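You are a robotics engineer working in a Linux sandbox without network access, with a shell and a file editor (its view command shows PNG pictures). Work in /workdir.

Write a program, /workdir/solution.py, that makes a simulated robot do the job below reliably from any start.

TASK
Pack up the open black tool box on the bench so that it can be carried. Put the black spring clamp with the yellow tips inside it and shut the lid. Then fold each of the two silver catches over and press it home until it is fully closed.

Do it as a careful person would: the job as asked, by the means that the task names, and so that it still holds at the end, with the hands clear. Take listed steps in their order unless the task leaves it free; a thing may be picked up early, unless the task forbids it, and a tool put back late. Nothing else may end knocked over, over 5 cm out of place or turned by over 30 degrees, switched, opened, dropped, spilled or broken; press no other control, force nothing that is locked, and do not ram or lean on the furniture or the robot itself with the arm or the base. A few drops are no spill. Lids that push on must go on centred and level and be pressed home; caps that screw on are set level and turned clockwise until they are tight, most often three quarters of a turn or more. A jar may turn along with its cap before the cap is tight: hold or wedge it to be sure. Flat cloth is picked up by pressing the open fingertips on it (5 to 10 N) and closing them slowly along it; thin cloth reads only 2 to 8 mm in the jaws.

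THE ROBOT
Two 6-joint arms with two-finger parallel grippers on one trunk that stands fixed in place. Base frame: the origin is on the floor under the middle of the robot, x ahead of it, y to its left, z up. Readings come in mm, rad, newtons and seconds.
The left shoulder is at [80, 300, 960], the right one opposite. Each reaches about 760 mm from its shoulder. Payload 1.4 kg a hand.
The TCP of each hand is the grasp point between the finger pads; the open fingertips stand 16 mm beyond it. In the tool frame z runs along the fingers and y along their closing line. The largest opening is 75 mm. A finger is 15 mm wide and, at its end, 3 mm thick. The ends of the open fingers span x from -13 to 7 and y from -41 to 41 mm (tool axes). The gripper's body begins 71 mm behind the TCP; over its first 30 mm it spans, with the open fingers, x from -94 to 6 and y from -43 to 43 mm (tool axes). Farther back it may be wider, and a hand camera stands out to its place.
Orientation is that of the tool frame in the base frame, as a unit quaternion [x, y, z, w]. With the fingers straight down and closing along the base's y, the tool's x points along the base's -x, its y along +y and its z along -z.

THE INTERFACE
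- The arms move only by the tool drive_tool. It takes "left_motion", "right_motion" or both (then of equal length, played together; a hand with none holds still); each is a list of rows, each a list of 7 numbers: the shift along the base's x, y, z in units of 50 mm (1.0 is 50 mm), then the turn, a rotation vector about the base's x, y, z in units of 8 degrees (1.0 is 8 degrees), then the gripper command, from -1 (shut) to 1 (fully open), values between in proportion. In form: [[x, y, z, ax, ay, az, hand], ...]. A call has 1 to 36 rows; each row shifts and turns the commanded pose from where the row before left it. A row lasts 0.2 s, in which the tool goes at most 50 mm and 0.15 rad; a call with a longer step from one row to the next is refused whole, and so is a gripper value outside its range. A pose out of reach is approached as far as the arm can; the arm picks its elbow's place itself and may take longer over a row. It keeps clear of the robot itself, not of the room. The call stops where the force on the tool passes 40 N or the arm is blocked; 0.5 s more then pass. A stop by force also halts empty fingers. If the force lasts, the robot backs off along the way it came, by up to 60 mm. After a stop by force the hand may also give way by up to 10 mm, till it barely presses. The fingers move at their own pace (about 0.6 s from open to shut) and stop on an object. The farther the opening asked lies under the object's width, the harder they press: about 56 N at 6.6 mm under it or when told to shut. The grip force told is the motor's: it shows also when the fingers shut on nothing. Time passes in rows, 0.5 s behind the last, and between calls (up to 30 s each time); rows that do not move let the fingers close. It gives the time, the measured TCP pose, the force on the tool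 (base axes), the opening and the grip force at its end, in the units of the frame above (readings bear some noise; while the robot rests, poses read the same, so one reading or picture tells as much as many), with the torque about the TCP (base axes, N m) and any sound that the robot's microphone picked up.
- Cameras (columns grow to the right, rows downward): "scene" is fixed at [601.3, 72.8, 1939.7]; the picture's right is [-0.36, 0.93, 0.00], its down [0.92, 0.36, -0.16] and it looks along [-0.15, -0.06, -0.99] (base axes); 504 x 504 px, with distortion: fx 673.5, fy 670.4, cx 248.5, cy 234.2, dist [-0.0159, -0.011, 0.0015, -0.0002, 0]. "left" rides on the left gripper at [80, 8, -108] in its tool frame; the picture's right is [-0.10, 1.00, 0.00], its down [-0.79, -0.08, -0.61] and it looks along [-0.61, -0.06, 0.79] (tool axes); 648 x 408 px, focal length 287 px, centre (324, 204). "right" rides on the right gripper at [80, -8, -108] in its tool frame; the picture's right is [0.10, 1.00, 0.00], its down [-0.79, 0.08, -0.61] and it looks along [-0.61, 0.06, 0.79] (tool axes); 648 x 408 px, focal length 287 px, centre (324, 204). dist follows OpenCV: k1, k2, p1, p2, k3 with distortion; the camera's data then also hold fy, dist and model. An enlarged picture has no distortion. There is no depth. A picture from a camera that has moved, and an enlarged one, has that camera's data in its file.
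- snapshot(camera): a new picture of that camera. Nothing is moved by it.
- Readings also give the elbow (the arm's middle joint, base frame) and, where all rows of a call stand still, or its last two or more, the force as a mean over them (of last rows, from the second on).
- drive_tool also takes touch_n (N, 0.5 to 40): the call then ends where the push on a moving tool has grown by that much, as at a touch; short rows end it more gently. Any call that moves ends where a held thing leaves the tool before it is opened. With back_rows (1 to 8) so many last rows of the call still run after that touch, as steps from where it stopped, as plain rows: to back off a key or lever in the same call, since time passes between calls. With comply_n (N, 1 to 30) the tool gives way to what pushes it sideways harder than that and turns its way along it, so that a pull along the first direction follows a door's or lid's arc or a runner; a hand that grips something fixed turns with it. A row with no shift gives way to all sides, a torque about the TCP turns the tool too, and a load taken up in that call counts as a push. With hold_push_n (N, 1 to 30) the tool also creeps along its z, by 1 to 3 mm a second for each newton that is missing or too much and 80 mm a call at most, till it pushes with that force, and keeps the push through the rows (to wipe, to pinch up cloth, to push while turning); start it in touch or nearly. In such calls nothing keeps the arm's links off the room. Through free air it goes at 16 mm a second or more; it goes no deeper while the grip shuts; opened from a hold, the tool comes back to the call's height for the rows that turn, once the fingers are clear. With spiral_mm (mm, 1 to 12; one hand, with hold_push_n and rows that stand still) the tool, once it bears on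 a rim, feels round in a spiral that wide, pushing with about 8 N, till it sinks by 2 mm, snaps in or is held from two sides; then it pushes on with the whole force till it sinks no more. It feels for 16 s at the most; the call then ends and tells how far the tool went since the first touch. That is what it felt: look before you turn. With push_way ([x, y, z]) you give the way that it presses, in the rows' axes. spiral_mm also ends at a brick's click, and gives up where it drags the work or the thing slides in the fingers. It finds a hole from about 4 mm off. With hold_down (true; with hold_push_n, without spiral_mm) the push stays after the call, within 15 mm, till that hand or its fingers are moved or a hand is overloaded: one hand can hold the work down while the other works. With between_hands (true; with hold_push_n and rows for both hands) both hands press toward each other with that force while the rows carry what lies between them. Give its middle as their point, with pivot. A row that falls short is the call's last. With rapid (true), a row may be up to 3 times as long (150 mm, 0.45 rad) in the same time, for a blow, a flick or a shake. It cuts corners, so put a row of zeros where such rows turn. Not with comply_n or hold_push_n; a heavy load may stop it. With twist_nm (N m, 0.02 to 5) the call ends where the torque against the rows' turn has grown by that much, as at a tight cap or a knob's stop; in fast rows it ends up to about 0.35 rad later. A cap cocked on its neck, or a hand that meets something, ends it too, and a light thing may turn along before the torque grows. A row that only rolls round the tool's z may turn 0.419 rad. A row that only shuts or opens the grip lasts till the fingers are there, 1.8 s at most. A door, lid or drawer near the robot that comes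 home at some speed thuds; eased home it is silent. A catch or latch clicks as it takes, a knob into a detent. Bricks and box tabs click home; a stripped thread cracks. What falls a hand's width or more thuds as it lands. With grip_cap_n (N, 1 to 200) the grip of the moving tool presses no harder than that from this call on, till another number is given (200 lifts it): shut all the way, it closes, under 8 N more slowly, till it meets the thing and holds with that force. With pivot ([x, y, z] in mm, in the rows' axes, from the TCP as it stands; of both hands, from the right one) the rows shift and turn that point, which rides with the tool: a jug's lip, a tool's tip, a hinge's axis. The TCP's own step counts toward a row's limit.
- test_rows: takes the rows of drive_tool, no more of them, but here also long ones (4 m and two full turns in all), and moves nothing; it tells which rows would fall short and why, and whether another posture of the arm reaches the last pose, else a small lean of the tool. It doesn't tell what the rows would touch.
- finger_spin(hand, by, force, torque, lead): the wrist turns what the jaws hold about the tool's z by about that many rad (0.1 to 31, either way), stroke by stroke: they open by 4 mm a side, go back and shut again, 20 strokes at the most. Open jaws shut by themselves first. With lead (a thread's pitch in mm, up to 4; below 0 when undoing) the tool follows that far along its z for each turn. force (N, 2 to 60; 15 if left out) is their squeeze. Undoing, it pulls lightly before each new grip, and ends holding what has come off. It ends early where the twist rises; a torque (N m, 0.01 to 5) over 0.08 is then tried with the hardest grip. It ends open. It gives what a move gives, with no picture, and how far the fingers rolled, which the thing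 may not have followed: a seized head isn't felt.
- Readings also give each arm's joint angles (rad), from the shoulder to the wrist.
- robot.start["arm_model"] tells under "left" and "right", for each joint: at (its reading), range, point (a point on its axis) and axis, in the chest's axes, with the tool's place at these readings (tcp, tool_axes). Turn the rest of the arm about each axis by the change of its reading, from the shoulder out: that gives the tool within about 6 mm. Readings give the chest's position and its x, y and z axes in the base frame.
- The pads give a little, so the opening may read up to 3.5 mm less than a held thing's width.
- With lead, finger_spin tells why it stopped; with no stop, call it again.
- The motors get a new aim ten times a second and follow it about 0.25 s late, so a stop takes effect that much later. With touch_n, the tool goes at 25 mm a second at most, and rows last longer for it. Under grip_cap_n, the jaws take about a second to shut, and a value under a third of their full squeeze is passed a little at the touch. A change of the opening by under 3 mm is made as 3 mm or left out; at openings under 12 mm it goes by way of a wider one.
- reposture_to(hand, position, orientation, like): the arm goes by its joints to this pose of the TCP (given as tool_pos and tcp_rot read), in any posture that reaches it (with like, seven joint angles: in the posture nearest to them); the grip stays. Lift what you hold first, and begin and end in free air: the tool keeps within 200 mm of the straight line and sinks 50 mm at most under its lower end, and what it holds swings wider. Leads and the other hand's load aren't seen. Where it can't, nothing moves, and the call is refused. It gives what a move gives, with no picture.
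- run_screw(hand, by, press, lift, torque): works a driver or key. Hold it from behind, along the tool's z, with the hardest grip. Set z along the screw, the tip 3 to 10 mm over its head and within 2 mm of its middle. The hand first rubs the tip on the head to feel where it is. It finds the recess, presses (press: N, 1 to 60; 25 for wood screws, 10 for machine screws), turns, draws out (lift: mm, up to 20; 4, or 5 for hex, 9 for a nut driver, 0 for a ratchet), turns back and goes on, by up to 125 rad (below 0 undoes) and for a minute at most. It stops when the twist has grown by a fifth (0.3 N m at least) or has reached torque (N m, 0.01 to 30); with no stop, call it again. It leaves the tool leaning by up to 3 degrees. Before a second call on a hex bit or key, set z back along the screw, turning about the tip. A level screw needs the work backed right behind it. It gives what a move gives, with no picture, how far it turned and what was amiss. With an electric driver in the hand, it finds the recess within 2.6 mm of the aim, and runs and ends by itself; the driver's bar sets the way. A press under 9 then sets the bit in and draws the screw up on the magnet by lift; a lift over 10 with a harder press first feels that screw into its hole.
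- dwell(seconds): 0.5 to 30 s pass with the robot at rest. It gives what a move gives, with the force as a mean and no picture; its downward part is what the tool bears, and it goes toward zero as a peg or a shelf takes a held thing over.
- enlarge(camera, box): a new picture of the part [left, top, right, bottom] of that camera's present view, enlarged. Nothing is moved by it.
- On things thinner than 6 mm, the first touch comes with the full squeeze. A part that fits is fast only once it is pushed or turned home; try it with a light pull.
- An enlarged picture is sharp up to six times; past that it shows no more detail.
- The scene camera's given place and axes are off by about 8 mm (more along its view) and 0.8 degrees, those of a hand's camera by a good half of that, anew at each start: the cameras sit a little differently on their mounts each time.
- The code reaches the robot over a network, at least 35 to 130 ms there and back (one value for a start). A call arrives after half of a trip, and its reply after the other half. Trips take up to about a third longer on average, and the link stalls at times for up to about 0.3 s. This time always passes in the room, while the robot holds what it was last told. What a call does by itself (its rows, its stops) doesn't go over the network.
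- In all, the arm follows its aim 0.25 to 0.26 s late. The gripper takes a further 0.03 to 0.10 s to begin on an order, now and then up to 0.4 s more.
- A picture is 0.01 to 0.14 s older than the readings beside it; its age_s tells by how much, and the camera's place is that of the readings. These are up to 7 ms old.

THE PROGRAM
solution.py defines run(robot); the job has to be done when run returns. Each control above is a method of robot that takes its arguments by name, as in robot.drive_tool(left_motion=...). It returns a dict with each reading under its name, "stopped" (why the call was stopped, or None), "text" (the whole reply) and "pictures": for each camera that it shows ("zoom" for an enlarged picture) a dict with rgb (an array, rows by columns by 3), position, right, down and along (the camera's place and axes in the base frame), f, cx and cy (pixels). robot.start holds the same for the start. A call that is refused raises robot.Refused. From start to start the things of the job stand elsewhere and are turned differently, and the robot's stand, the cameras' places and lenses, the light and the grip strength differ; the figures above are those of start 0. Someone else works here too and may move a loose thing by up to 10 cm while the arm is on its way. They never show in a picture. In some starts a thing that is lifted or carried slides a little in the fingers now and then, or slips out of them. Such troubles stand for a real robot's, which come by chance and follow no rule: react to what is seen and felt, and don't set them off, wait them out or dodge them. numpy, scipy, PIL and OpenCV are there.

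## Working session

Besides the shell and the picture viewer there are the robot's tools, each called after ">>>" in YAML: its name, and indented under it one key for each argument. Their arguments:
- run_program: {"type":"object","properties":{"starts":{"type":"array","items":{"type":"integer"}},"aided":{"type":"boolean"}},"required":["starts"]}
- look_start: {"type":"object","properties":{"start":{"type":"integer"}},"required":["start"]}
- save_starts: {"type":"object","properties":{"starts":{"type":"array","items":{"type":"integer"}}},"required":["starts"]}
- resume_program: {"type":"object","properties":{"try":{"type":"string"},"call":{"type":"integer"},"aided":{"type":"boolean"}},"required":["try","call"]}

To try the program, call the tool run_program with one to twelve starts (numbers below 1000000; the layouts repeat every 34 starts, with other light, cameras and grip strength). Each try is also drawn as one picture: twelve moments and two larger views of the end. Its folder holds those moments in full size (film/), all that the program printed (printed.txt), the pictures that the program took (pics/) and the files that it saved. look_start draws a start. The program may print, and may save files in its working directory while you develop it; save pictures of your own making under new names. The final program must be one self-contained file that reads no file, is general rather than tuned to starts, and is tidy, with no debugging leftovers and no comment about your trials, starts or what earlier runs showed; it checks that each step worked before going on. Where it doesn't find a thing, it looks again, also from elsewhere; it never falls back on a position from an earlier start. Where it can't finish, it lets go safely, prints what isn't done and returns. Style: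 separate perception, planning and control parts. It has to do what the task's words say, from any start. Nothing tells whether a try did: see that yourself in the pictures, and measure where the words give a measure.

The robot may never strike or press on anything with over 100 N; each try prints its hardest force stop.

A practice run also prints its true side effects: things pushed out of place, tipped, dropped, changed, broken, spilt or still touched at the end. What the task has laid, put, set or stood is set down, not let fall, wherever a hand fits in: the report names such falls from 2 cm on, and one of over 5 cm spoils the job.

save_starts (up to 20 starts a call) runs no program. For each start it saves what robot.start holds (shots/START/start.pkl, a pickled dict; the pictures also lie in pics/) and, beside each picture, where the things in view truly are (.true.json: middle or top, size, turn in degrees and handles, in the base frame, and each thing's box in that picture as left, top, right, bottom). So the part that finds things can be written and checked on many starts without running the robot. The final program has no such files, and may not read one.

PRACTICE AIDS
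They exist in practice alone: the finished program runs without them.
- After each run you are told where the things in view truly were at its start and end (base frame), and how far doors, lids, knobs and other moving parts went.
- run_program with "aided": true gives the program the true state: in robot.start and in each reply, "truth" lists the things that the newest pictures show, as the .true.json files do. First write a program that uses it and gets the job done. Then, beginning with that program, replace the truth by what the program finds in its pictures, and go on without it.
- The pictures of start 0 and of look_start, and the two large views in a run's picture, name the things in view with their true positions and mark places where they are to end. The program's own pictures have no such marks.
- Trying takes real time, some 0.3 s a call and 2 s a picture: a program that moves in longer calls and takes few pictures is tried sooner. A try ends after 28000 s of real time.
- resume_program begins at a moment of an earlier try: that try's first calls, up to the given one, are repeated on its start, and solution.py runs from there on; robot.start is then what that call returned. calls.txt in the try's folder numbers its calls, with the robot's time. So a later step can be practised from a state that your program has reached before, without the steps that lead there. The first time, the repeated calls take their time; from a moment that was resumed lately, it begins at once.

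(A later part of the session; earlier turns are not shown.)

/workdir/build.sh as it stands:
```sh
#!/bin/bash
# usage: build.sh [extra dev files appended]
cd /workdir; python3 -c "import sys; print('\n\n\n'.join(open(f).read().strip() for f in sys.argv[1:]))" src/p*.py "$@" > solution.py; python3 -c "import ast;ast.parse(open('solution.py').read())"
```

```bash
cd /workdir && cat src/p7_task.py
```

```text
# =================================================================================== task

# Where each hand looks at the box from: the point looked at, the distance and the way, in the box frame.
LOOKOUTS = {"left": (((0, 100, 80), 450, (0.3, -1, -0.6)), ((0, 100, 80), 430, (0.7, -0.7, -0.9))),
            "right": (((-60, -80, 130), 430, (1, 0.3, -0.7)), ((-60, -60, 130), 430, (0.7, 0.7, -0.8)))}
SEARCH_PLACES = ((-110, 190, 0), (110, 190, 0), (0, 0, 0), (-260, 60, 0), (260, 60, 0))
LID_ANGLES = (0.0, 4.0, 8.0, 15.0, 25.0, 35.0, 45.0, 55.0, 70.0, 85.0, LID_OPEN)
LID_TIPPED, LID_CAUGHT = 54.0, 48.0  # the lid is pushed to the first angle and sinks onto the fingers at the second
CATCH_SPOTS = [(CATCH_HINGE[0] + 15, height) for height in (138.0, 142.0, 134.0)]  # one for each press of a catch
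BRACE_SPOT = (LID_HINGE[1], 150.0)
STAND_OFF = 12.0
TRIES = 3


class Packer:
    """The steps of the job. Each tells whether it is known to be done, and is repeated until it is."""

    def __init__(self, robot):
        self.left, self.right = Arm(robot.start, "left"), Arm(robot.start, "right")
        self.room = Room((self.left, self.right))
        self.eyes, self.rig = Eyes(robot, self.room), Rig(robot, self.room)
        self.grasp, self.failed_grips, self.misses, self.lid_is_home = None, [], [], False
        self.catch_spots = [cycle(CATCH_SPOTS) for _ in CATCH_PLACES]

    def persist(self, step, rounds):
        """Repeats a step until it is done; gives None then, or else what stood in the way."""
        trouble = "it did not take"
        for _ in range(rounds):
            try:
                if step():
                    return None
            except Mishap as mishap:
                trouble = str(mishap)
                with suppress(Mishap):
                    self.draw_back()
        return trouble

    def draw_back(self):
        """Draws the hands back from what they are at work on."""
        if self.left.opening < 5:
            self.left.load = NO_BALLS
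        for arm in self.room.arms if self.room.box else ():
            if self.room.clearance(arm, arm.angles) < TRAVEL_CLEARANCE:
                self.rig.follow(arm, plan_retreat(self.room, arm), 12, touching=True)

    def go_to_lookout(self, arm, number=0):
        target, distance, way = LOOKOUTS[arm.side][number]
        self.rig.travel(arm, plan_look(self.room, arm, self.room.box.at(target), distance, self.room.box.R @ way))

    def take_bearings(self, arm, lids=()):
        """Brings a hand to where it sees the whole box, and sets it right by what it sees."""
        for number in range(len(LOOKOUTS[arm.side])):
            self.go_to_lookout(arm, number)
            if self.eyes.sight_box(arm, 15, self.eyes.watch_box(lids)):
                return
        raise Mishap(f"the {arm.side} hand's camera does not find the box")

    def survey(self):
        """Lifts the hands off the bench and finds the box: from above, or else with the left hand's camera."""
        found = self.eyes.find_box()
        for arm in self.room.arms:
            self.rig.follow(arm, plan_lift(arm), 25)
        if found or self.eyes.find_box():
            return True
        for height in (250, 170, 90):
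            self.rig.follow(self.left, [plan_glance(self.left, WORK_MIDDLE + height * Z)], 25)
            if self.eyes.find_box(self.left):
                return True
        return False

    # ------------------------------------------------------------------------------ the clamp

    def stow_clamp(self):
        if not len(self.left.load):
            self.find_clamp()
            if self.room.is_in_box(self.room.clamp.p):
                self.room.clamp = None
                return True
            self.take_clamp()
        self.lay_clamp()
        return False

    def find_clamp(self):
        """Looks for the clamp from above, then with the hand's camera from one place after another."""
        arm, room = self.left, self.room
        self.take_bearings(arm)
        if self.eyes.find_clamp() or self.eyes.find_clamp(arm):
            return
        for place in SEARCH_PLACES:
            with suppress(Mishap):
                self.rig.travel(arm, plan_look(room, arm, room.box.at(place), 340, -Z))
                if self.eyes.find_clamp(arm):
                    return
        raise Mishap("the clamp is not to be seen")

    def look_at_clamp(self):
        """Lets the grasp follow the clamp as the hand sees it now; tells by how much, or None if it is not seen."""
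        before = self.room.clamp
        if not self.eyes.sight_clamp(self.left):
            return None
        self.grasp.move(self.room.clamp @ before.inverse())
        return before.distance_to(self.room.clamp, 80)

    def note_miss(self):
        """Gives up an approach on which the hand has lost sight of the clamp.

        Once the view from above has shown it at the same place after two misses, the hand goes by that view.
        """
        if sum(self.room.clamp.distance_to(place, 80) < 25 for place in self.misses) < 2:
            self.misses.append(self.room.clamp)
            raise Mishap("the clamp is no longer where it was")

    def reach_for_clamp(self):
        """Brings the open fingers down around the clamp, and begins anew whenever it is seen to lie otherwise."""
        arm, rig = self.left, self.rig
        for _ in range(2 * TRIES):
            self.grasp = plan_grasp(self.room, arm, self.failed_grips)
            rig.set_grip(arm, self.grasp.opening)
            rig.travel(arm, self.grasp.way_in(arm)[0])
            if self.home_in():
                return
            if arm.pose.p[2] < BENCH_HEIGHT + 65:
                rig.follow(arm, [raised(arm, arm.pose @ Pose(-20 * Z), 30)], 12)
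        raise Mishap("the fingers do not get around the clamp")

    def home_in(self):
        """Sinks toward the clamp from one look to the next; tells whether the fingers have got around it."""
        arm, rig, grasp = self.left, self.rig, self.grasp
        for look in range(2 * TRIES):
            shift = self.look_at_clamp()
            if shift is None:
                self.note_miss()
                shift = 0.0
            if shift > 22 or shift > 10 and grasp.leeway(self.room, arm) < LEAST_LEEWAY:
                break
            way_in = grasp.way_in(arm)
            if look == 0 or shift > 10:
                rig.follow(arm, way_in[1:3], 12)
                continue
            rig.follow(arm, way_in[3:], 8, touching=True)
            if self.look_at_clamp() is None or grasp.is_reached(arm.pose):
                return True
            rig.follow(arm, way_in[3:1:-1], 10)
        return False

    def take_clamp(self):
        """Grips the clamp, the fingertips skimming the bench as they close, and lifts it a little."""
        if self.grasp:
            self.failed_grips.append(self.grasp.grip)
        self.reach_for_clamp()
        arm, rig, grasp = self.left, self.rig, self.grasp
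        way_in = grasp.way_in(arm)
        rig.follow(arm, straight(arm, grasp.snug.shifted(-4 * Z)), 5, touching=True)
        rig.set_grip(arm, grasp.width + 8)
        rig.set_grip(arm, 0)
        if not grasp.width - 9 < arm.opening < grasp.width + 7:
            rig.set_grip(arm, grasp.opening)
            rig.follow(arm, way_in[::-1], 12)
            raise Mishap("the fingers did not close on the clamp as planned")
        self.room.clamp, arm.load = None, place_balls(grasp.held, clamp_balls())
        rig.follow(arm, plan_lifting(self.room, arm, arm.pose, grasp.held, grasp.width).way_out, 10)

    def check_hold(self):
        """Sees how the clamp sits in the hand; tells by how much it has slid."""
        arm, grasp, before = self.left, self.grasp, self.grasp.held
        if arm.opening < 5:
            raise Mishap("the clamp slipped out of the fingers")
        grasp.held = self.eyes.held_pose(arm, before) or before
        arm.load = place_balls(grasp.held, clamp_balls())
        return before.distance_to(grasp.held, 80)

    def lay_clamp(self):
        """Carries the clamp over the box and lays it on the floor, or puts it back if it is held too badly."""
        self.check_hold()
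        for _ in range(TRIES):
            laying = plan_laying(self.room, self.left, self.grasp.held, self.grasp.width)
            if laying is NO_LAYING:
                return self.put_clamp_back()
            self.rig.travel(self.left, laying.way_in[0])
            box = self.room.box
            self.eyes.watch_box()
            if self.check_hold() < 12 and self.room.box is box:
                return self.set_clamp_down(laying.pose, laying.way_in)
        raise Mishap("the clamp keeps sliding in the fingers")

    def put_clamp_back(self):
        arm, pose = self.left, self.grasp.snug
        balls = place_balls(pose, arm.load)
        pose = pose.shifted(max(0, BENCH_HEIGHT + CLAMP_LEVEL - balls[:, 2].min()) * Z)
        way_in = np.array([raised(arm, pose @ Pose(-back * Z), 0) for back in (45, 30, 15)])
        self.rig.travel(arm, way_in[0])
        self.set_clamp_down(pose, way_in)

    def set_clamp_down(self, pose, way_in):
        arm, rig = self.left, self.rig
        rig.follow(arm, way_in[1:], 15)
        rig.lower(arm, pose)
        rig.set_grip(arm, min(arm.opening + 22, FULL_OPENING))
        arm.load = NO_BALLS
        rig.follow(arm, way_in[::-1], 15)

    # ------------------------------------------------------------------ the lid and the catches

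    def shut_lid(self):
        self.take_bearings(self.left, LID_ANGLES)
        if self.room.lid == 0 and self.lid_is_home:
            return True
        clicks = self.rig.clicks
        self.take_bearings(self.right)
        if self.room.lid > LID_TIPPED + 10:
            self.lower_lid()
            self.lid_is_home = self.rig.clicks > clicks
        else:
            self.push_lid(0.0, HARDEST_PUSH)
            self.press({self.right: self.right.pose.at(FINGERTIP)}, {self.right: -Z})
            self.lid_is_home = True
        self.go_to_lookout(self.right)
        return False

    def lower_lid(self):
        """The right hand tips the lid over onto the left fingers, which let it down on the box."""
        arm, rig = self.left, self.rig
        down, out = map(arm.angles_for, plan_lid_rest(self.room, arm, LID_CAUGHT))
        rig.set_grip(arm, 0)
        rig.travel(arm, down[0])
        self.push_lid(LID_TIPPED, 5)
        self.room.lid = LID_CAUGHT
        rig.follow(arm, down[1:], 18, touching=True)
        rig.follow(arm, out, 8, touching=True)
        self.room.lid = 0.0

    def push_lid(self, angle, force):
        arm, rig = self.right, self.rig
        postures = arm.angles_for(plan_lid_push(self.room, arm, angle, force))
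        rig.set_grip(arm, 0)
        rig.travel(arm, postures[0])
        rig.follow(arm, postures[1:], 14, touching=True)
        self.room.lid = angle

    def stand_off(self, arm, spot, way, axes):
        pose = hand_at(spot - STAND_OFF * way, axes)
        self.rig.follow(arm, straight(arm, pose), 10)
        self.rig.settle(arm, arm.angles_for(pose))

    def press(self, spots, ways):
        """Presses on spots just ahead of the fingertips, and backs away."""
        ends = {arm: arm.pose.shifted(-2.5 * STAND_OFF * way) for arm, way in ways.items()}
        self.rig.press(spots, ways)
        for arm, end in ends.items():
            self.rig.follow(arm, straight(arm, end), 15)

    def back_box(self, spot, way):
        """Brings the right fingertips to stand off a spot of the box's back."""
        arm, start = self.right, spot - 3.5 * STAND_OFF * way
        axes = plan_touch(arm, [(start, self.room), (spot, self.room)], way)
        self.rig.set_grip(arm, 0)
        self.rig.travel(arm, arm.angles_for(hand_at(start, axes)))
        self.stand_off(arm, spot, way, axes)

    def close_catch(self, index):
        """Folds a catch over with the left hand and presses it home, while the right hand backs the box."""
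        arm, rig, room = self.left, self.rig, self.room
        self.take_bearings(arm)
        place, inward, clicks = CATCH_PLACES[index], -room.box.R[:, 1], rig.clicks
        spot, brace = room.box.at((place, *next(self.catch_spots[index]))), room.box.at((place, *BRACE_SPOT))
        path, folding = fold_path(room, index), room.without(f"catch {index}")
        stages = [(tip, room) for tip in path[:3]] + [(tip, folding) for tip in (*path[3::2], spot)]
        axes = plan_touch(arm, stages, inward)
        rig.set_grip(arm, 0)
        rig.travel(arm, arm.angles_for(hand_at(path[0], axes)))
        self.eyes.sight_box(arm, 5)
        rig.follow(arm, arm.angles_for(hand_at(path[:3], axes)), 10)
        rig.follow(arm, arm.angles_for(hand_at(path[3:], axes)), 10, touching=True)
        for _ in range(2):
            self.stand_off(arm, spot, inward, axes)
            if self.eyes.sight_catch(arm, index) < 3:
                break
        if rig.clicks == clicks:
            self.back_box(brace, -inward)
            self.press({arm: spot, self.right: brace}, {arm: inward, self.right: -inward})
        if rig.clicks > clicks:
            room.catches[index] = 0.0
        return rig.clicks > clicks

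    def stand_clear(self):
        """Sets down what is still held, and takes both hands away from the box."""
        if len(self.left.load):
            self.put_clamp_back()
        for arm in self.room.arms if self.room.box else ():
            self.go_to_lookout(arm)
        return True


def run(robot):
    packer = Packer(robot)
    stages = [[("finding the tool box", packer.survey, TRIES)],
              [("putting the clamp in the box", packer.stow_clamp, 4 * TRIES)],
              [("shutting the lid", packer.shut_lid, 2 * TRIES)],
              [("closing the near catch", partial(packer.close_catch, 0), TRIES),
               ("closing the far catch", partial(packer.close_catch, 1), TRIES)]]
    troubles = {}
    for stage in stages:
        is_stuck = any(troubles.values())
        for name, step, rounds in stage:
            troubles[name] = "a step before it is not done" if is_stuck else packer.persist(step, rounds)
    troubles["taking the hands away"] = packer.persist(packer.stand_clear, TRIES)
    for name, trouble in troubles.items():
        if trouble:
            print(f"Not done: {name} ({trouble}).")
```

```bash
cd /workdir && cat src/p6_control.py src/p3b_eyes.py
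```

```text
# ================================================================================ control

FRICTION_LAG = np.array([0.0037, 0.011, 0.006, 0.006, 0.007, 0.0065])  # rad
ROWS_PER_CALL = 36
MOST_PUSH_STEPS = 28
PUSH_STEP = 2.5  # N
HAND_BEND = 0.8  # mm / N


def paced(paths, speed, rest):
    """Cuts the arms' equally long paths into rows of at most `speed` mm that start and end gently."""
    sizes = []
    for arm, path in paths.items():
        poses = arm.kinematics.forward(path)
        turns = turn_vector(poses.R[1:] @ np.swapaxes(poses.R[:-1], 1, 2))
        sizes += [np.linalg.norm(np.diff(poses.p, axis=0), axis=1), 300 * np.linalg.norm(turns, axis=1)]
    ends = np.r_[0, np.cumsum(np.max(sizes, axis=0) + 1e-6)]
    time = np.r_[np.linspace(0, 1, int(1.5 * ends[-1] / speed) + 2), np.ones(rest)]
    marks = ends[-1] * time ** 2 * (3 - 2 * time)
    return {arm: np.column_stack([np.interp(marks, ends, joint) for joint in path.T]) for arm, path in paths.items()}


def rows_for(arm, aims):
    """The rows of drive_tool that lead from the first of these aims through the others."""
    poses = arm.kinematics.forward(aims)
    turns = np.degrees(turn_vector(poses.R[1:] @ np.swapaxes(poses.R[:-1], 1, 2)))
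    grip = np.full(len(turns), 2 * arm.grip / FULL_OPENING - 1)
    return np.column_stack([np.diff(poses.p, axis=0) / 50, turns / 8, grip]).tolist()


def is_strained(arm, aim):
    """Whether an arm pushes with all the force allowed, or an aim lies farther off than it can steadily bear."""
    aimed, reached = arm.kinematics.forward(np.array([aim, arm.angles])).p
    return np.linalg.norm(arm.force) > HARDEST_PUSH or np.linalg.norm(aimed - reached) > 98


class Rig:
    """Moves the arms, and counts the clicks that it hears."""

    def __init__(self, robot, room):
        self.robot, self.room, self.clicks = robot, room, 0

    def play(self, steps):
        """Takes the arms' aims through equally long lists of joint angles, one row for each step."""
        for first in range(0, len(next(iter(steps.values()))) - 1, ROWS_PER_CALL):
            aims = {arm: path[first:first + ROWS_PER_CALL + 1] for arm, path in steps.items()}
            try:
                reply = self.robot.drive_tool(**{f"{arm.side}_motion": rows_for(arm, aims[arm]) for arm in aims})
            except self.robot.Refused as refusal:
                raise Mishap(f"a move was refused ({refusal})") from refusal
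            self.clicks += reply["text"].count("click")
            for arm in self.room.arms:
                arm.read(reply)
                arm.aim = arm.angles if reply["stopped"] else aims.get(arm, [arm.aim])[-1]
            if reply["stopped"]:
                raise Mishap(f"a move was cut short ({reply['stopped']})")

    def drive(self, ways, speed, rest=0):
        """Takes the arms' aims gently through equally long lists of joint angles; `rest` still rows follow."""
        paths = {arm: np.vstack([np.linspace(arm.aim, way[0], 10), *way[1:]]) for arm, way in ways.items()}
        self.play(paced(paths, speed, rest))

    def set_grip(self, arm, opening):
        arm.grip = float(opening)
        self.drive({arm: [arm.aim]}, 10, rest=2)

    def follow(self, arm, postures, speed, touching=False):
        """Goes through postures, aiming beyond each by what friction holds the joints back.

        What else a free arm ends off its aim, but for a little scatter, is sag, which the next moves make up for.
        """
        path = [arm.angles]
        for posture in postures:
            path += list(between(path[-1], posture))
        heading = np.clip(np.diff(path, axis=0) / 0.0007, -1, 1)
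        self.drive({arm: path[1:] + FRICTION_LAG * heading}, speed)
        if not touching and not arm.is_held_back:
            lag = np.where(np.abs(heading[-1]) == 1, heading[-1], (arm.aim - arm.angles) / FRICTION_LAG)
            sag = arm.angles + FRICTION_LAG * lag.clip(-1, 1) - arm.aim
            size = np.linalg.norm(arm.kinematics.jacobian(arm.angles)[:3] @ sag)
            arm.aim = arm.aim + (1 - 4 / max(size, 8)) * sag

    def settle(self, arm, goal, tolerance=2.5):
        """Brings the hand right to a posture that it is near."""
        for _ in range(2):
            shifts = arm.kinematics.jacobian(arm.angles)[:3] * (goal - arm.angles)
            if np.linalg.norm(shifts.sum(1)) < tolerance:
                break
            self.follow(arm, [np.where(np.linalg.norm(shifts, axis=0) > tolerance / 2, goal, arm.angles)], 10)

    def travel(self, arm, goal):
        """Goes to a posture along a free route."""
        for stop in plan_route(self.room, arm, goal):
            self.follow(arm, [stop], 25 if len(arm.load) else 40)

    def lower(self, arm, pose):
        """Sinks to a pose, and on past it till what the hand holds rests on something."""
        for depth in (7, 14, 21):
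            goal = pose.shifted(-depth * Z)
            self.follow(arm, straight(arm, goal), 5, touching=True)
            if arm.pose.p[2] - goal.p[2] > 3.5:
                return

    def press(self, spots, ways):
        """Pushes with the arms' fingertips on their spots along their ways until something clicks, and lets up."""
        aims = {arm: [arm.aim] for arm in ways}
        with suppress(Mishap):
            if self.lean(spots, ways):
                self.shove(ways)
        self.drive(aims, 12)

    def lean(self, spots, ways):
        """Pushes evenly and ever harder; tells whether the arms bear all that they can and no click has come.

        The joints are aimed off by as much as the push makes them give, and the fingertips are kept on their lines.
        """
        def tip(arm):
            return arm.kinematics.forward(arm.angles) @ Pose(FINGERTIP)

        clicks, tips = self.clicks, {arm: tip(arm).shifted(spots[arm] - arm.pose.at(FINGERTIP)) for arm in ways}
        for _ in range(MOST_PUSH_STEPS):
            pushes = {arm: max(-dot(arm.force, way), 0) for arm, way in ways.items()}
            errors = {arm: tip(arm).change_to(tips[arm]) for arm in ways}
            if self.clicks > clicks or any(-dot(errors[arm][:3], way) > 28 + pushes[arm] for arm, way in ways.items()):
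                break
            aims = {}
            for arm, way in ways.items():
                more = np.clip(min(pushes.values()) + PUSH_STEP + 1 - pushes[arm], 0, PUSH_STEP)
                slide = np.r_[0.6 * (errors[arm][:3] - way * dot(errors[arm][:3], way)), 0.3 * errors[arm][3:]]
                back = np.linalg.solve(arm.kinematics.jacobian(arm.angles, FINGERTIP), slide)
                aims[arm] = arm.aim + give(arm, arm.angles, more * way) + back
            if any(is_strained(arm, aim) for arm, aim in aims.items()):
                return True
            self.drive({arm: [aim] for arm, aim in aims.items()}, 10, rest=2)
        return False

    def shove(self, ways):
        """Raises the push that the arms lean with to the hardest allowed, for a moment.

        A slanting hand bends the way it slants, and is drawn back by as much.
        """
        push = np.mean([-dot(arm.force, way) for arm, way in ways.items()])
        more = np.clip(HARDEST_PUSH - push, 0, 1.3 * max(push, 0))
        shares, steps = np.array([0, 1, 2, 3, 3, 2, 1, 0, -1])[:, None] / 3, {}
        for arm, way in ways.items():
            slant = arm.pose.R[:, 2] - way * dot(arm.pose.R[:, 2], way)
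            back = np.linalg.solve(arm.kinematics.jacobian(arm.angles), np.r_[-HAND_BEND * more * slant, 0, 0, 0])
            steps[arm] = arm.aim + shares * ((arm.aim - arm.angles) * more / max(push, 1) + back)
        self.play(steps)




class Eyes:
    """The cameras. The room is mapped as the fixed camera sees it; a hand's camera tells where that hand is in it."""

    def __init__(self, robot, room):
        self.robot, self.room, self.scene_pose = robot, room, None
        for arm in room.arms:
            self.check_mount(arm, robot.start["pictures"][arm.side])

    @staticmethod
    def check_mount(arm, picture):
        """Learns where the camera sits on a hand from a picture of its open fingers, unless that is well known."""
        if arm.mount_support < 0.8 and arm.opening > FULL_OPENING - 5:
            mount, support = fit_mount(View(picture), arm.kinematics.forward(arm.angles), arm.opening)
            if support > max(arm.mount_support, 0.5):
                arm.mount, arm.mount_support = mount, support

    def picture(self, camera):
        return self.robot.snapshot(camera=camera)["pictures"][camera]

    def view(self, arm=None, picture=None):
        """A view from a hand's camera or else from the fixed one, with the robot masked out."""
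        picture = picture or self.picture(arm.side if arm else "scene")
        view = View(picture, arm.pose @ arm.mount if arm else self.scene_pose)
        for each in self.room.arms:
            if each is arm:
                hide_hand(view, arm.pose, arm.opening)
            else:
                view.hide_balls(each.balls(each.angles, np.vstack([hand_balls(each.opening), each.load])), 14)
        return view

    def find_box(self, arm=None):
        """Searches a new view for the box. Its standing on the bench sets the fixed camera right."""
        view = self.view(arm)
        seen = search_box(view, self.room.lid, self.room.catches, arm and arm.pose)
        if seen.support < BOX_SEEN or seen.count < 100:
            return False
        self.room.box = Pose((*seen.pose.p[:2], BENCH_HEIGHT), seen.pose.R)
        if not arm:
            self.scene_pose = Pose(self.room.box.p + seen.twist @ (view.pose.p - seen.pose.p), seen.twist @ view.pose.R)
        return True

    def watch_box(self, lids=()):
        """Follows the box from above, where its lid may also stand at other angles; gives those that fit well."""
        view, box = self.view(), self.room.box
        sightings = {lid: best_of(locate(view, box.p, box_edges(view, lid, self.room.catches), box,
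                                         (shift, shift, 0.1, shift / 300, 1e-4, 1e-4, 1e-4)) for shift in (4, 60))
                     for lid in {self.room.lid, *lids}}
        best = best_of(sightings.values())
        if best.support < BOX_SEEN:
            return list(sightings)
        if box.distance_to(best.pose, BOX_HALF_LENGTH) > 4:
            self.room.box = Pose((*best.pose.p[:2], BENCH_HEIGHT), best.pose.R)
        return [lid for lid, seen in sightings.items() if seen.merit > best.merit / 2]

    def sight_box(self, arm, doubt, lids=(), picture=None):
        """Sets a hand right, which may be off by about `doubt` mm, by how its camera sees the box.

        Of the angles that the lid may stand at, it is taken to be at the one that fits best.
        """
        picture = picture or self.picture(arm.side)
        self.check_mount(arm, picture)
        view, hand, room = self.view(arm, picture), arm.pose, self.room
        spread = doubt * np.array([1, 1, 0.7, 0.001, 0.003, 0.003, 0.003])
        sightings = {lid: locate(view, hand.p, box_edges(view, lid, room.catches), room.box, spread)
                     for lid in lids or [room.lid]}
        lid, seen = max(sightings.items(), key=lambda item: item[1].support)
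        if seen.support < BOX_SEEN or seen.count < 100:
            return False
        room.lid = lid
        arm.correct(room.box @ seen.pose.inverse() @ Pose(hand.p, seen.twist @ hand.R))
        return True

    def sight_catch(self, arm, index):
        """Sets a hand right by the plate of a folded catch, if it shows just ahead; tells by how much."""
        def camera_for(x):
            return (folded @ Pose(axes=turn(x[..., 3:] * X))).inverse() @ view.pose.shifted(x[..., :3])

        view, folded = self.view(arm), catch_pose(self.room.box, CATCH_PLACES[index], CATCH_FOLDED)
        edges = plate_edges(0, CATCH_HALF_WIDTH, CATCH_FACE, *CATCH_PLATE)
        fit = fit_model(view, lambda camera: edges, camera_for, (4, 3, 4, 0.12))
        if fit.support < CATCH_SEEN or fit.count < 25:
            return 0.0
        arm.correct(arm.pose.shifted(fit.x[:3]))
        return np.linalg.norm(fit.x[:3])

    def find_clamp(self, arm=None):
        """Searches a new view for the clamp: in the box, then on the bench around it."""
        view, room = self.view(arm), self.room
        pivot, twist = (arm.pose.p, 0.01) if arm else (None, 0.001)
        inside = search_clamp(view, pivot, room.box.at(BOX_FLOOR * Z), BOX_HALF_LENGTH, twist, in_box=True)
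        hide_box(view, room.box, room.lid, room.catches)
        outside = search_clamp(view, pivot, room.box.at(150 * Y), 330, twist)
        seen = best_of([inside, outside])
        if seen.support < (CLAMP_SEEN if arm else CLAMP_SEEN_FROM_ABOVE) or seen.count < 40:
            return False
        floor = BENCH_HEIGHT + BOX_FLOOR * room.is_in_box(seen.pose.p)
        room.clamp = Pose((*seen.pose.p[:2], floor), seen.pose.R)
        if not arm and not room.is_in_box(seen.pose.p):
            room.litter = find_litter(view, room.clamp)
        return True

    def sight_clamp(self, arm):
        """Looks at the clamp from close by: it may lie as expected, have been moved or be propped up on something.

        The box, if it shows, and the clamp's lying flat set the hand right.
        """
        picture, room = self.picture(arm.side), self.room
        self.sight_box(arm, 10, picture=picture)
        view, hand = self.view(arm, picture), arm.pose
        hide_box(view, room.box, room.lid, room.catches)
        seen = locate(view, hand.p, clamp_edges(view), room.clamp, (8, 8, 6, 0.06, 0.012, 0.012, 0.001))
        moved = search_clamp(view, hand.p, room.clamp.p, 130, 0.012)
        propped = locate(view, room.clamp.p, clamp_edges(view), room.clamp, (8, 8, 8, 0.06, 0.08, 0.08, 0.001))
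        if moved.support > max(seen.support + 0.12, propped.support, CLAMP_FOUND) and moved.count > 35:
            seen = moved
        elif seen.support < CLAMP_FOUND < propped.support - 0.03 and propped.count > 35:
            seen = propped
            seen.twist = np.eye(3)
        if seen.support < CLAMP_SEEN or seen.count < 20:
            return False
        rise = (room.clamp.p[2] - seen.pose.p[2]) * Z
        arm.correct(Pose(hand.p + rise, seen.twist @ hand.R))
        room.clamp = seen.pose.shifted(rise)
        return True

    def held_pose(self, arm, guess):
        """How the clamp sits in a hand, in the tool frame; None if it is not seen there.

        Between the pads it can hardly do more than slide along them and turn about their closing line.
        """
        def slid(x):
            return Pose().nudged(x) @ guess

        view = self.view(arm)
        fit = fit_model(view, clamp_edges(view), lambda x: slid(x).inverse() @ arm.mount, (4, 1.5, 4, 0.08, 0.1, 0.08))
        return slid(fit.x) if fit.support > CLAMP_SEEN and fit.count > 40 else None
```

```bash
cd /workdir && cat src/p5_moves.py
```

```text
def best_first(scores, count):
    """The indices of the highest finite scores."""
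    order = np.argsort(-scores)[:count]
    return order[np.isfinite(scores[order])]


def ease(arm, angles):
    """A score for postures: higher away from the joints' limits, and minus infinity too near to them."""
    margin = arm.margin(angles)
    return np.where(margin > JOINT_MARGIN, np.minimum(np.degrees(margin), 10.0), -np.inf)


def straight(arm, pose, step=8.0):
    """Postures that take the hand along a straight line to a pose."""
    change = arm.pose.change_to(pose)
    count = int(np.linalg.norm(change[:3]) / step) + 1
    return arm.angles_for(arm.pose.nudged(change * np.arange(1, count + 1)[:, None] / count))


def raised(arm, pose, height):
    """The posture above a pose, the tool leaning outward as little as the arm's reach asks."""
    _, normal = arm.kinematics.plane(arm.angles_for(pose)[0])
    leans = np.radians(np.arange(0, 50, 2))[:, None]
    angles = arm.angles_for(Pose(pose.p + height * Z + 0 * leans, turn(-leans * normal) @ pose.R))
    return angles[np.argmax(arm.margin(angles) > JOINT_MARGIN)]


def plan_lift(arm):
    """Postures that raise a hand from the bench and draw it aside."""
    rise = max(BENCH_HEIGHT + 155 - arm.pose.p[2], 0)
    aside = np.sign(arm.kinematics.base[1]) * Y
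    return [raised(arm, arm.pose.shifted(rise * (0.5 * max(share - 0.25, 0) * aside - share / 6 * X)), rise * share)
            for share in (0.25, 0.5, 0.75, 1)]


def plan_retreat(room, arm):
    """Postures that take a hand out of close quarters: back along its fingers, unless another way is clearer."""
    back = -arm.pose.R[:, 2]
    best_score, best = -np.inf, [arm.angles]
    for way in (back, Z, *unit(back + 0.8 * np.vstack([np.eye(3), -np.eye(3)]))):
        postures = straight(arm, arm.pose.shifted(50 * way))
        postures = postures[np.cumprod(arm.margin(postures) > 0.02) > 0]
        if len(postures):
            gaps = np.minimum(room.clearance(arm, postures), TRAVEL_CLEARANCE)
            score = 2 * min(gaps.min(), 10) + gaps[-1] + 30 * dot(way, back)
            if score > best_score:
                best_score, best = score, postures
    return best


def plan_glance(arm, target):
    """A posture well above where a hand is, in which its camera faces a point."""
    axes, place = any_tool_axes(10), np.r_[arm.pose.p[:2], BENCH_HEIGHT + 250]
    angles = arm.angles_for(Pose(np.tile(place, (len(axes), 1)), axes))
    facing = axes @ arm.mount.R @ SIGHT @ unit(target - place)
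    return angles[np.argmax(ease(arm, angles) + 60 * facing - np.linalg.norm(angles - arm.angles, axis=1))]


def plan_look(room, arm, target, distance, way):
    """A posture from which the hand's camera sees a point over its fingers, looking about along `way`."""
    axes = any_tool_axes(10)
    sights = axes @ arm.mount.R @ SIGHT
    angles = arm.angles_for(Pose(target - distance * sights - axes @ arm.mount.p, axes))
    scores = ease(arm, angles) + 60 * dot(sights, unit(way)) - np.linalg.norm(angles - arm.angles, axis=1)
    chosen = best_first(scores, 1000)
    free = room.clearance(arm, angles[chosen], hand_balls(FULL_OPENING)) > TRAVEL_CLEARANCE + 10
    if not free.any():
        raise Mishap(f"the {arm.side} hand finds no place to look from")
    return angles[chosen[np.argmax(free)]]


# Places to grip the clamp, with the heading of the closing line and half the span of the contacts.
Grip = namedtuple("Grip", "x y heading width span opening merit")
GRIPS = (Grip(16, 0, 90, 53, 20, 75, 0), Grip(58, 0, 90, 17, 0, 42, -9),
         Grip(25, 19.5, 90, 13, 0, 32, -7), Grip(25, -19.5, 90, 13, 0, 32, -7),
         Grip(-25, 24.5, 75, 14, 0, 40, -4), Grip(-25, -24.5, 105, 14, 0, 40, -4),
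         Grip(-48, 34, 81, 21, 3, 46, -5), Grip(-48, -34, 99, 21, 3, 46, -5),
         Grip(-66, 37.5, 83, 16, 0, 42, -8), Grip(-66, -37.5, 97, 16, 0, 42, -8))
PAD_MIDDLE, TIP_HEIGHT, LEAST_LEEWAY = -2.0, 1.5, 5.0
LID_SPOT = np.array([-120.0, 170.0, LID_HEIGHT])


class Grasp:
    """A way to take the clamp: down at `wide` with the fingers open, then at `snug` with them nearly shut."""

    def __init__(self, grip, wide, snug, held):
        self.grip, self.width, self.opening = grip, grip.width, grip.opening
        self.wide, self.snug, self.held = wide, snug, held

    def move(self, motion):
        self.wide, self.snug = motion @ self.wide, motion @ self.snug

    def is_reached(self, hand):
        """Whether the open fingers of a hand at this pose have the place to be gripped between them."""
        miss, closing = self.wide.change_to(hand), unit(self.wide.R[:, 1] * (1, 1, 0))
        return (abs(dot(miss[:3], closing)) < (self.opening - self.width) / 2 and miss[2] < 7
                and abs(dot(miss[:3], np.cross(Z, closing))) < 9 and np.linalg.norm(miss[3:]) < 0.2)

    def way_in(self, arm):
        """Postures from above the clamp down to it, the last of them along the fingers."""
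        back = -self.wide.R[:, 2]
        return np.array([raised(arm, self.wide.shifted(along * back), up)
                         for along, up in ((50, 30), (40, 12), (28, 0), (14, 0), (0, 0))])

    def leeway(self, room, arm):
        """How clear the way in is; minus infinity if it is out of the arm's reach."""
        way_in = self.way_in(arm)
        if not np.isfinite(ease(arm, way_in)).all():
            return -np.inf
        return room.without("bench", "clamp").clearance(arm, way_in, hand_balls(self.opening)).min()


def hand_at_bench(axes, spot, opening):
    """Hand poses with a spot of the clamp between the pads and the lowest fingertip just above the bench,
    and how far the fingertips then reach past the spot."""
    lowest = ((finger_points(opening) - PAD_MIDDLE * X) @ axes[:, 2].T).min(0)
    along = (CLAMP_LEVEL + lowest - TIP_HEIGHT) / axes[:, 2, 2]
    return Pose(spot - PAD_MIDDLE * axes[..., 0] - along[:, None] * axes[..., 2], axes), FINGERTIP[2] - along


def grasp_options(room, arm, grip):
    """Scored grasps at one place of the clamp. A hand that closes askew turns the clamp by that much."""
    x, y, heading, width, span, opening, merit = grip
    skews = np.arange(-45, 46, 15) if span < 10 else [0]
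    skew, flip, lean, pitch = grid(skews, [0, 180], np.arange(-44, 45, 4), np.arange(-63, 64, 7)).T
    yaws = np.degrees(room.clamp.yaw) + heading - 90 + skew + flip
    axes = Rotation.from_euler("ZXY", np.c_[yaws, lean, 180 + pitch], degrees=True).as_matrix()
    spot = room.clamp.at((x, y, CLAMP_LEVEL))
    (wide, _), (snug, depth) = hand_at_bench(axes, spot, opening), hand_at_bench(axes, spot, width + 8)
    angles = arm.angles_for(wide)
    scores = (merit + 0.7 * ease(arm, angles) - (0.25 + span / 40) * np.abs(lean) - 0.12 * np.abs(skew)
              - 0.003 * pitch ** 2 + np.where(depth - span * np.abs(np.sin(np.radians(lean))) > 4, 0, -np.inf))
    chosen = best_first(scores, 800)
    hand, own, fixtures = hand_balls(opening), clamp_balls(), room.without("bench", "clamp")
    around = np.minimum(fixtures.clearance(arm, angles[chosen], hand),
                        room.without("clamp").gap(arm.balls(angles[chosen], hand[hand[:, 2] < -40])) - 2)
    chosen, around = chosen[around > 6][:150], around[around > 6][:150]
    turned = turn(np.radians(skew[chosen])[:, None] * Z)
    clamps = Pose(spot + turned @ (room.clamp.p - spot), turned @ room.clamp.R)
    fingers = place_balls(wide[chosen], hand[hand[:, 2] > -60])
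    lying, swept = place_balls(room.clamp, own), place_balls(clamps, own)
    beside = ball_gap(fingers, lying)
    scores = (scores[chosen] + np.minimum(beside, 9) + 0.4 * np.minimum(around, 20)
              + 1.5 * np.minimum(ball_gap(fingers, room.litter), 8) + np.minimum(ball_gap(swept, room.litter), 0))
    fit = (beside > 3) & (fixtures.gap(swept) > min(fixtures.gap(lying), 10) - 1)
    return [(scores[rank], Grasp(grip, wide[index], snug[index], snug[index].inverse() @ clamps[rank]))
            for rank, index in enumerate(chosen) if fit[rank]]


def loaded_hand(held, width):
    """Balls over the hand and the clamp in it, with room for the fingers to let go."""
    return np.vstack([hand_balls(min(width + 20, FULL_OPENING)), place_balls(held, clamp_balls())])


Lifting = namedtuple("Lifting", "cost way_out")


def plan_lifting(room, arm, pose, held, width):
    """Postures that lift the held clamp off the bench and draw it out from under whatever stands over it."""
    hand, best = loaded_hand(held, width), None
    for shift in sorted(grid([0, -30, -60], [0, 30, 60, 90], [0]) @ room.box.R.T, key=np.linalg.norm):
        way_out = np.array([raised(arm, pose.shifted(share * shift), 22 + 50 * share) for share in np.arange(7) / 6])
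        gaps = room.without("bench", "clamp").clearance(arm, way_out, hand)
        cost = (max(14 - gaps.min(), 0) + 0.4 * max(TRAVEL_CLEARANCE - gaps[-1], 0)
                + 3 * np.degrees(max(JOINT_MARGIN - arm.margin(way_out).min(), 0)))
        if best is None or cost < best.cost - 0.5:
            best = Lifting(cost, way_out)
        if best.cost <= 0.5:
            break
    return best


def plan_grasp(room, arm, failed_grips):
    """The best grasp from which the clamp can also be lifted and laid down; a grip that has failed counts less."""
    options = [(score - 4 * failed_grips.count(grip), grasp)
               for grip in GRIPS for score, grasp in grasp_options(room, arm, grip)]
    best_score, best, tried = -np.inf, None, []
    for score, grasp in sorted(options, key=lambda option: -option[0]):
        if score < best_score or (best and len(tried) > 35):
            break
        if any(grasp.snug.distance_to(pose, 80) < 9.5 for pose in tried):
            continue
        leeway = grasp.leeway(room, arm)
        if leeway > LEAST_LEEWAY:
            tried.append(grasp.snug)
            score -= 0.5 * (max(15 - leeway, 0) + plan_lifting(room, arm, grasp.snug, grasp.held, grasp.width).cost)
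            if score > best_score:
                score -= plan_laying(room, arm, grasp.held, grasp.width).cost
            if score > best_score:
                best_score, best = score, grasp
    if best is None:
        raise Mishap("the clamp lies where the hand cannot take it")
    return best


Laying = namedtuple("Laying", "cost pose way_in")
NO_LAYING = Laying(np.inf, None, None)


def rate_layings(room, arm, held, width, spots):
    """The hand's poses that bring the held clamp to touch the box's floor, and their costs.

    A spot gives the clamp's x, y and yaw in the box and its tilt about x and y.
    """
    axes = turn(np.pad(spots[:, 3:], ((0, 0), (0, 1)))) @ turn(spots[:, 2:3] * Z)
    ups = axes[:, 2].T
    drop = -np.minimum((CLAMP_CORNERS @ ups).min(0) - CLAMP_LEVEL, (held.local(finger_points(width)) @ ups).min(0))
    clamps = Pose(np.c_[spots[:, :2], BOX_FLOOR + drop], axes)
    poses = room.box @ clamps @ held.inverse()
    angles = arm.angles_for(poses)
    inner = np.array([BOX_HALF_LENGTH, BOX_HALF_WIDTH]) - BOX_TAPER - BOX_WALL
    spare = (inner - np.abs(clamps.place(CLAMP_CORNERS)[..., :2]).max(1)).min(1)
    costs = (0.5 * (10 - ease(arm, angles)) + 0.7 * drop + 0.3 * np.maximum(28 - spare, 0)
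             + 0.5 * np.linalg.norm(angles - arm.angles, axis=1))
    chosen, gaps = best_first(np.where(spare > 8, -costs, -np.inf), 300), np.full(len(spots), -np.inf)
    gaps[chosen] = room.clearance(arm, angles[chosen], loaded_hand(held, width))
    return poses, costs + 0.3 * np.maximum(28 - gaps, 0) + 2 * np.maximum(12 - gaps, 0)


def plan_laying(room, arm, held, width):
    """The hand's pose that lays the held clamp on the box's floor, and postures from over the rim down to it."""
    room, hand, random = room.without("bench", "clamp"), loaded_hand(held, width), np.random.default_rng(0)
    tilts, steps = np.radians([-18, -8, 0, 8, 18]), np.array([12, 12, 0.13, 0.08, 0.08])
    spots, best = grid(np.arange(-110, 61, 24), [-20, 5, 30], np.arange(24) * np.pi / 12, tilts, tilts), NO_LAYING
    for scatter in (1.0, 0.6, 0.3, 0.0):
        poses, costs = rate_layings(room, arm, held, width, spots)
        ranks = best_first(-costs, 20)
        for rank in ranks[costs[ranks] < best.cost]:
            way_in = np.array([raised(arm, poses[rank], height) for height in np.linspace(BOX_HEIGHT + 40, 4, 8)])
            if np.isfinite(ease(arm, way_in)).all() and room.clearance(arm, way_in, hand).min() > 9:
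                best = Laying(costs[rank], poses[rank], way_in)
                break
        if best.cost < 6 or not len(ranks):
            break
        spots = random.normal(spots[ranks.repeat(25)], scatter * steps)
    return best


def hand_at(places, axes, point=FINGERTIP):
    """The hand's pose with a point of it, by default the fingertips, at a place."""
    return Pose(places - axes @ point, axes)


def rank_axes(arm, stages, axes, merits, point=FINGERTIP):
    """The tool axes with which a point of the shut fingers gets through stages, and their scores.

    A stage is a place for that point and the room as it is then.
    """
    postures = [arm.angles_for(hand_at(place, axes, point)) for place, _ in stages]
    scores = merits + np.min([ease(arm, angles) for angles in postures], axis=0)
    chosen = best_first(scores, 1200)
    hand = hand_balls(0)
    gaps = np.min([room.clearance(arm, angles[chosen], hand[hand[:, 2] < -5])
                   for angles, (_, room) in zip(postures, stages)], axis=0)
    scores = np.where(gaps > 4, scores[chosen] + 0.8 * np.minimum(gaps, 14), -np.inf)
    ranks = best_first(scores, 200)
    return axes[chosen[ranks]], scores[ranks]


def give(arm, angles, force):
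    """How far the soft joints give when the fingertips push with a force."""
    return arm.kinematics.jacobian(angles, FINGERTIP)[:3].T @ force / STIFFNESS


def plan_touch(arm, stages, way, force=HARDEST_PUSH):
    """The tool's axes for taking the shut fingertips through stages and pushing along `way`, the stiffer the better."""
    axes = any_tool_axes(7.5)
    axes = axes[axes[..., 2] @ way > 0.4]
    best_score, best = -np.inf, None
    for option, score in zip(*rank_axes(arm, stages, axes, 40 * axes[..., 2] @ way)):
        angles = arm.angles_for(hand_at(stages[-1][0], option))
        bent = give(arm, angles, force * way)
        score -= 0.15 * np.linalg.norm(np.diff(arm.kinematics.forward(np.array([angles, angles + bent])).p, axis=0))
        if score > best_score and arm.margin(angles + bent) > 0:
            best_score, best = score, option
    if best is None:
        raise Mishap(f"the {arm.side} fingertips do not reach their place")
    return best


def plan_lid_push(room, arm, last, force):
    """Hand poses that come up behind the lid and push it down to an angle with the fingertips."""
    angles = np.linspace(room.lid, last, 10)
    lids = [lid_pose(room.box, angle) for angle in angles]
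    places = np.array([lids[0].at(LID_SPOT + 45 * Z), *(lid.at(LID_SPOT) for lid in lids)])
    stages = [(places[0], room), *zip(places[1::3], map(room.with_lid, angles[::3]))]
    return hand_at(places, plan_touch(arm, stages, -lids[5].R[:, 2], force))


def plan_lid_rest(room, arm, first):
    """Hand poses in which the flat of the shut fingers bears the lid's rim from an angle nearly down to the box,
    and hand poses in which they slide out from under it."""
    bearing, angles = FINGERTIP - 28 * Z, np.linspace(first, 8, 10)
    down = np.array([lid_pose(room.box, angle).at((0, LID_DEPTH, 3)) - 7.5 * Z for angle in angles])
    out = down[-1] + np.arange(6, 67, 12)[:, None] * (room.box.R @ (0, 1, -0.15))
    stages = [*zip(down[::3], map(room.with_lid, angles[::3] + 4)), (out[-1], room.with_lid(0))]
    axes = room.box.R @ tool_axes(np.arange(60, 86, 5), np.arange(-135, -44, 7.5), [-90, 90])
    options, _ = rank_axes(arm, stages, axes, 40 * axes[..., 2] @ room.box.R @ unit((0, -1, -0.25)), bearing)
    if not len(options):
        raise Mishap("the lid is out of reach")
    return hand_at(down, options[0], bearing), hand_at(out, options[0], bearing)


def fold_path(room, index):
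    """Places of the fingertips that go in under a catch and swing it up against the lid."""
    turns, radii = np.array([(-25, 105), (-35, 78), *((angle, 54) for angle in (-48, -30)),
                             *((angle, 50) for angle in range(-12, 73, 12))], float).T
    return room.box.place(np.c_[np.full(len(turns), CATCH_PLACES[index]), radii * np.cos(np.radians(turns)),
                                radii * np.sin(np.radians(turns))] + (0, *CATCH_HINGE))
```

```bash
cd /workdir && cp -r src src_bak_0920 && sed -i 's/^BRACE_SPOT = (LID_HINGE\[1\], 150.0)/BRACE_SPOT = (LID_HINGE[1], 147.0)/' src/p7_task.py && grep -n "^BRACE_SPOT" src/p7_task.py && ./build.sh dev/log.py
```

```text
12:BRACE_SPOT = (LID_HINGE[1], 147.0)
```

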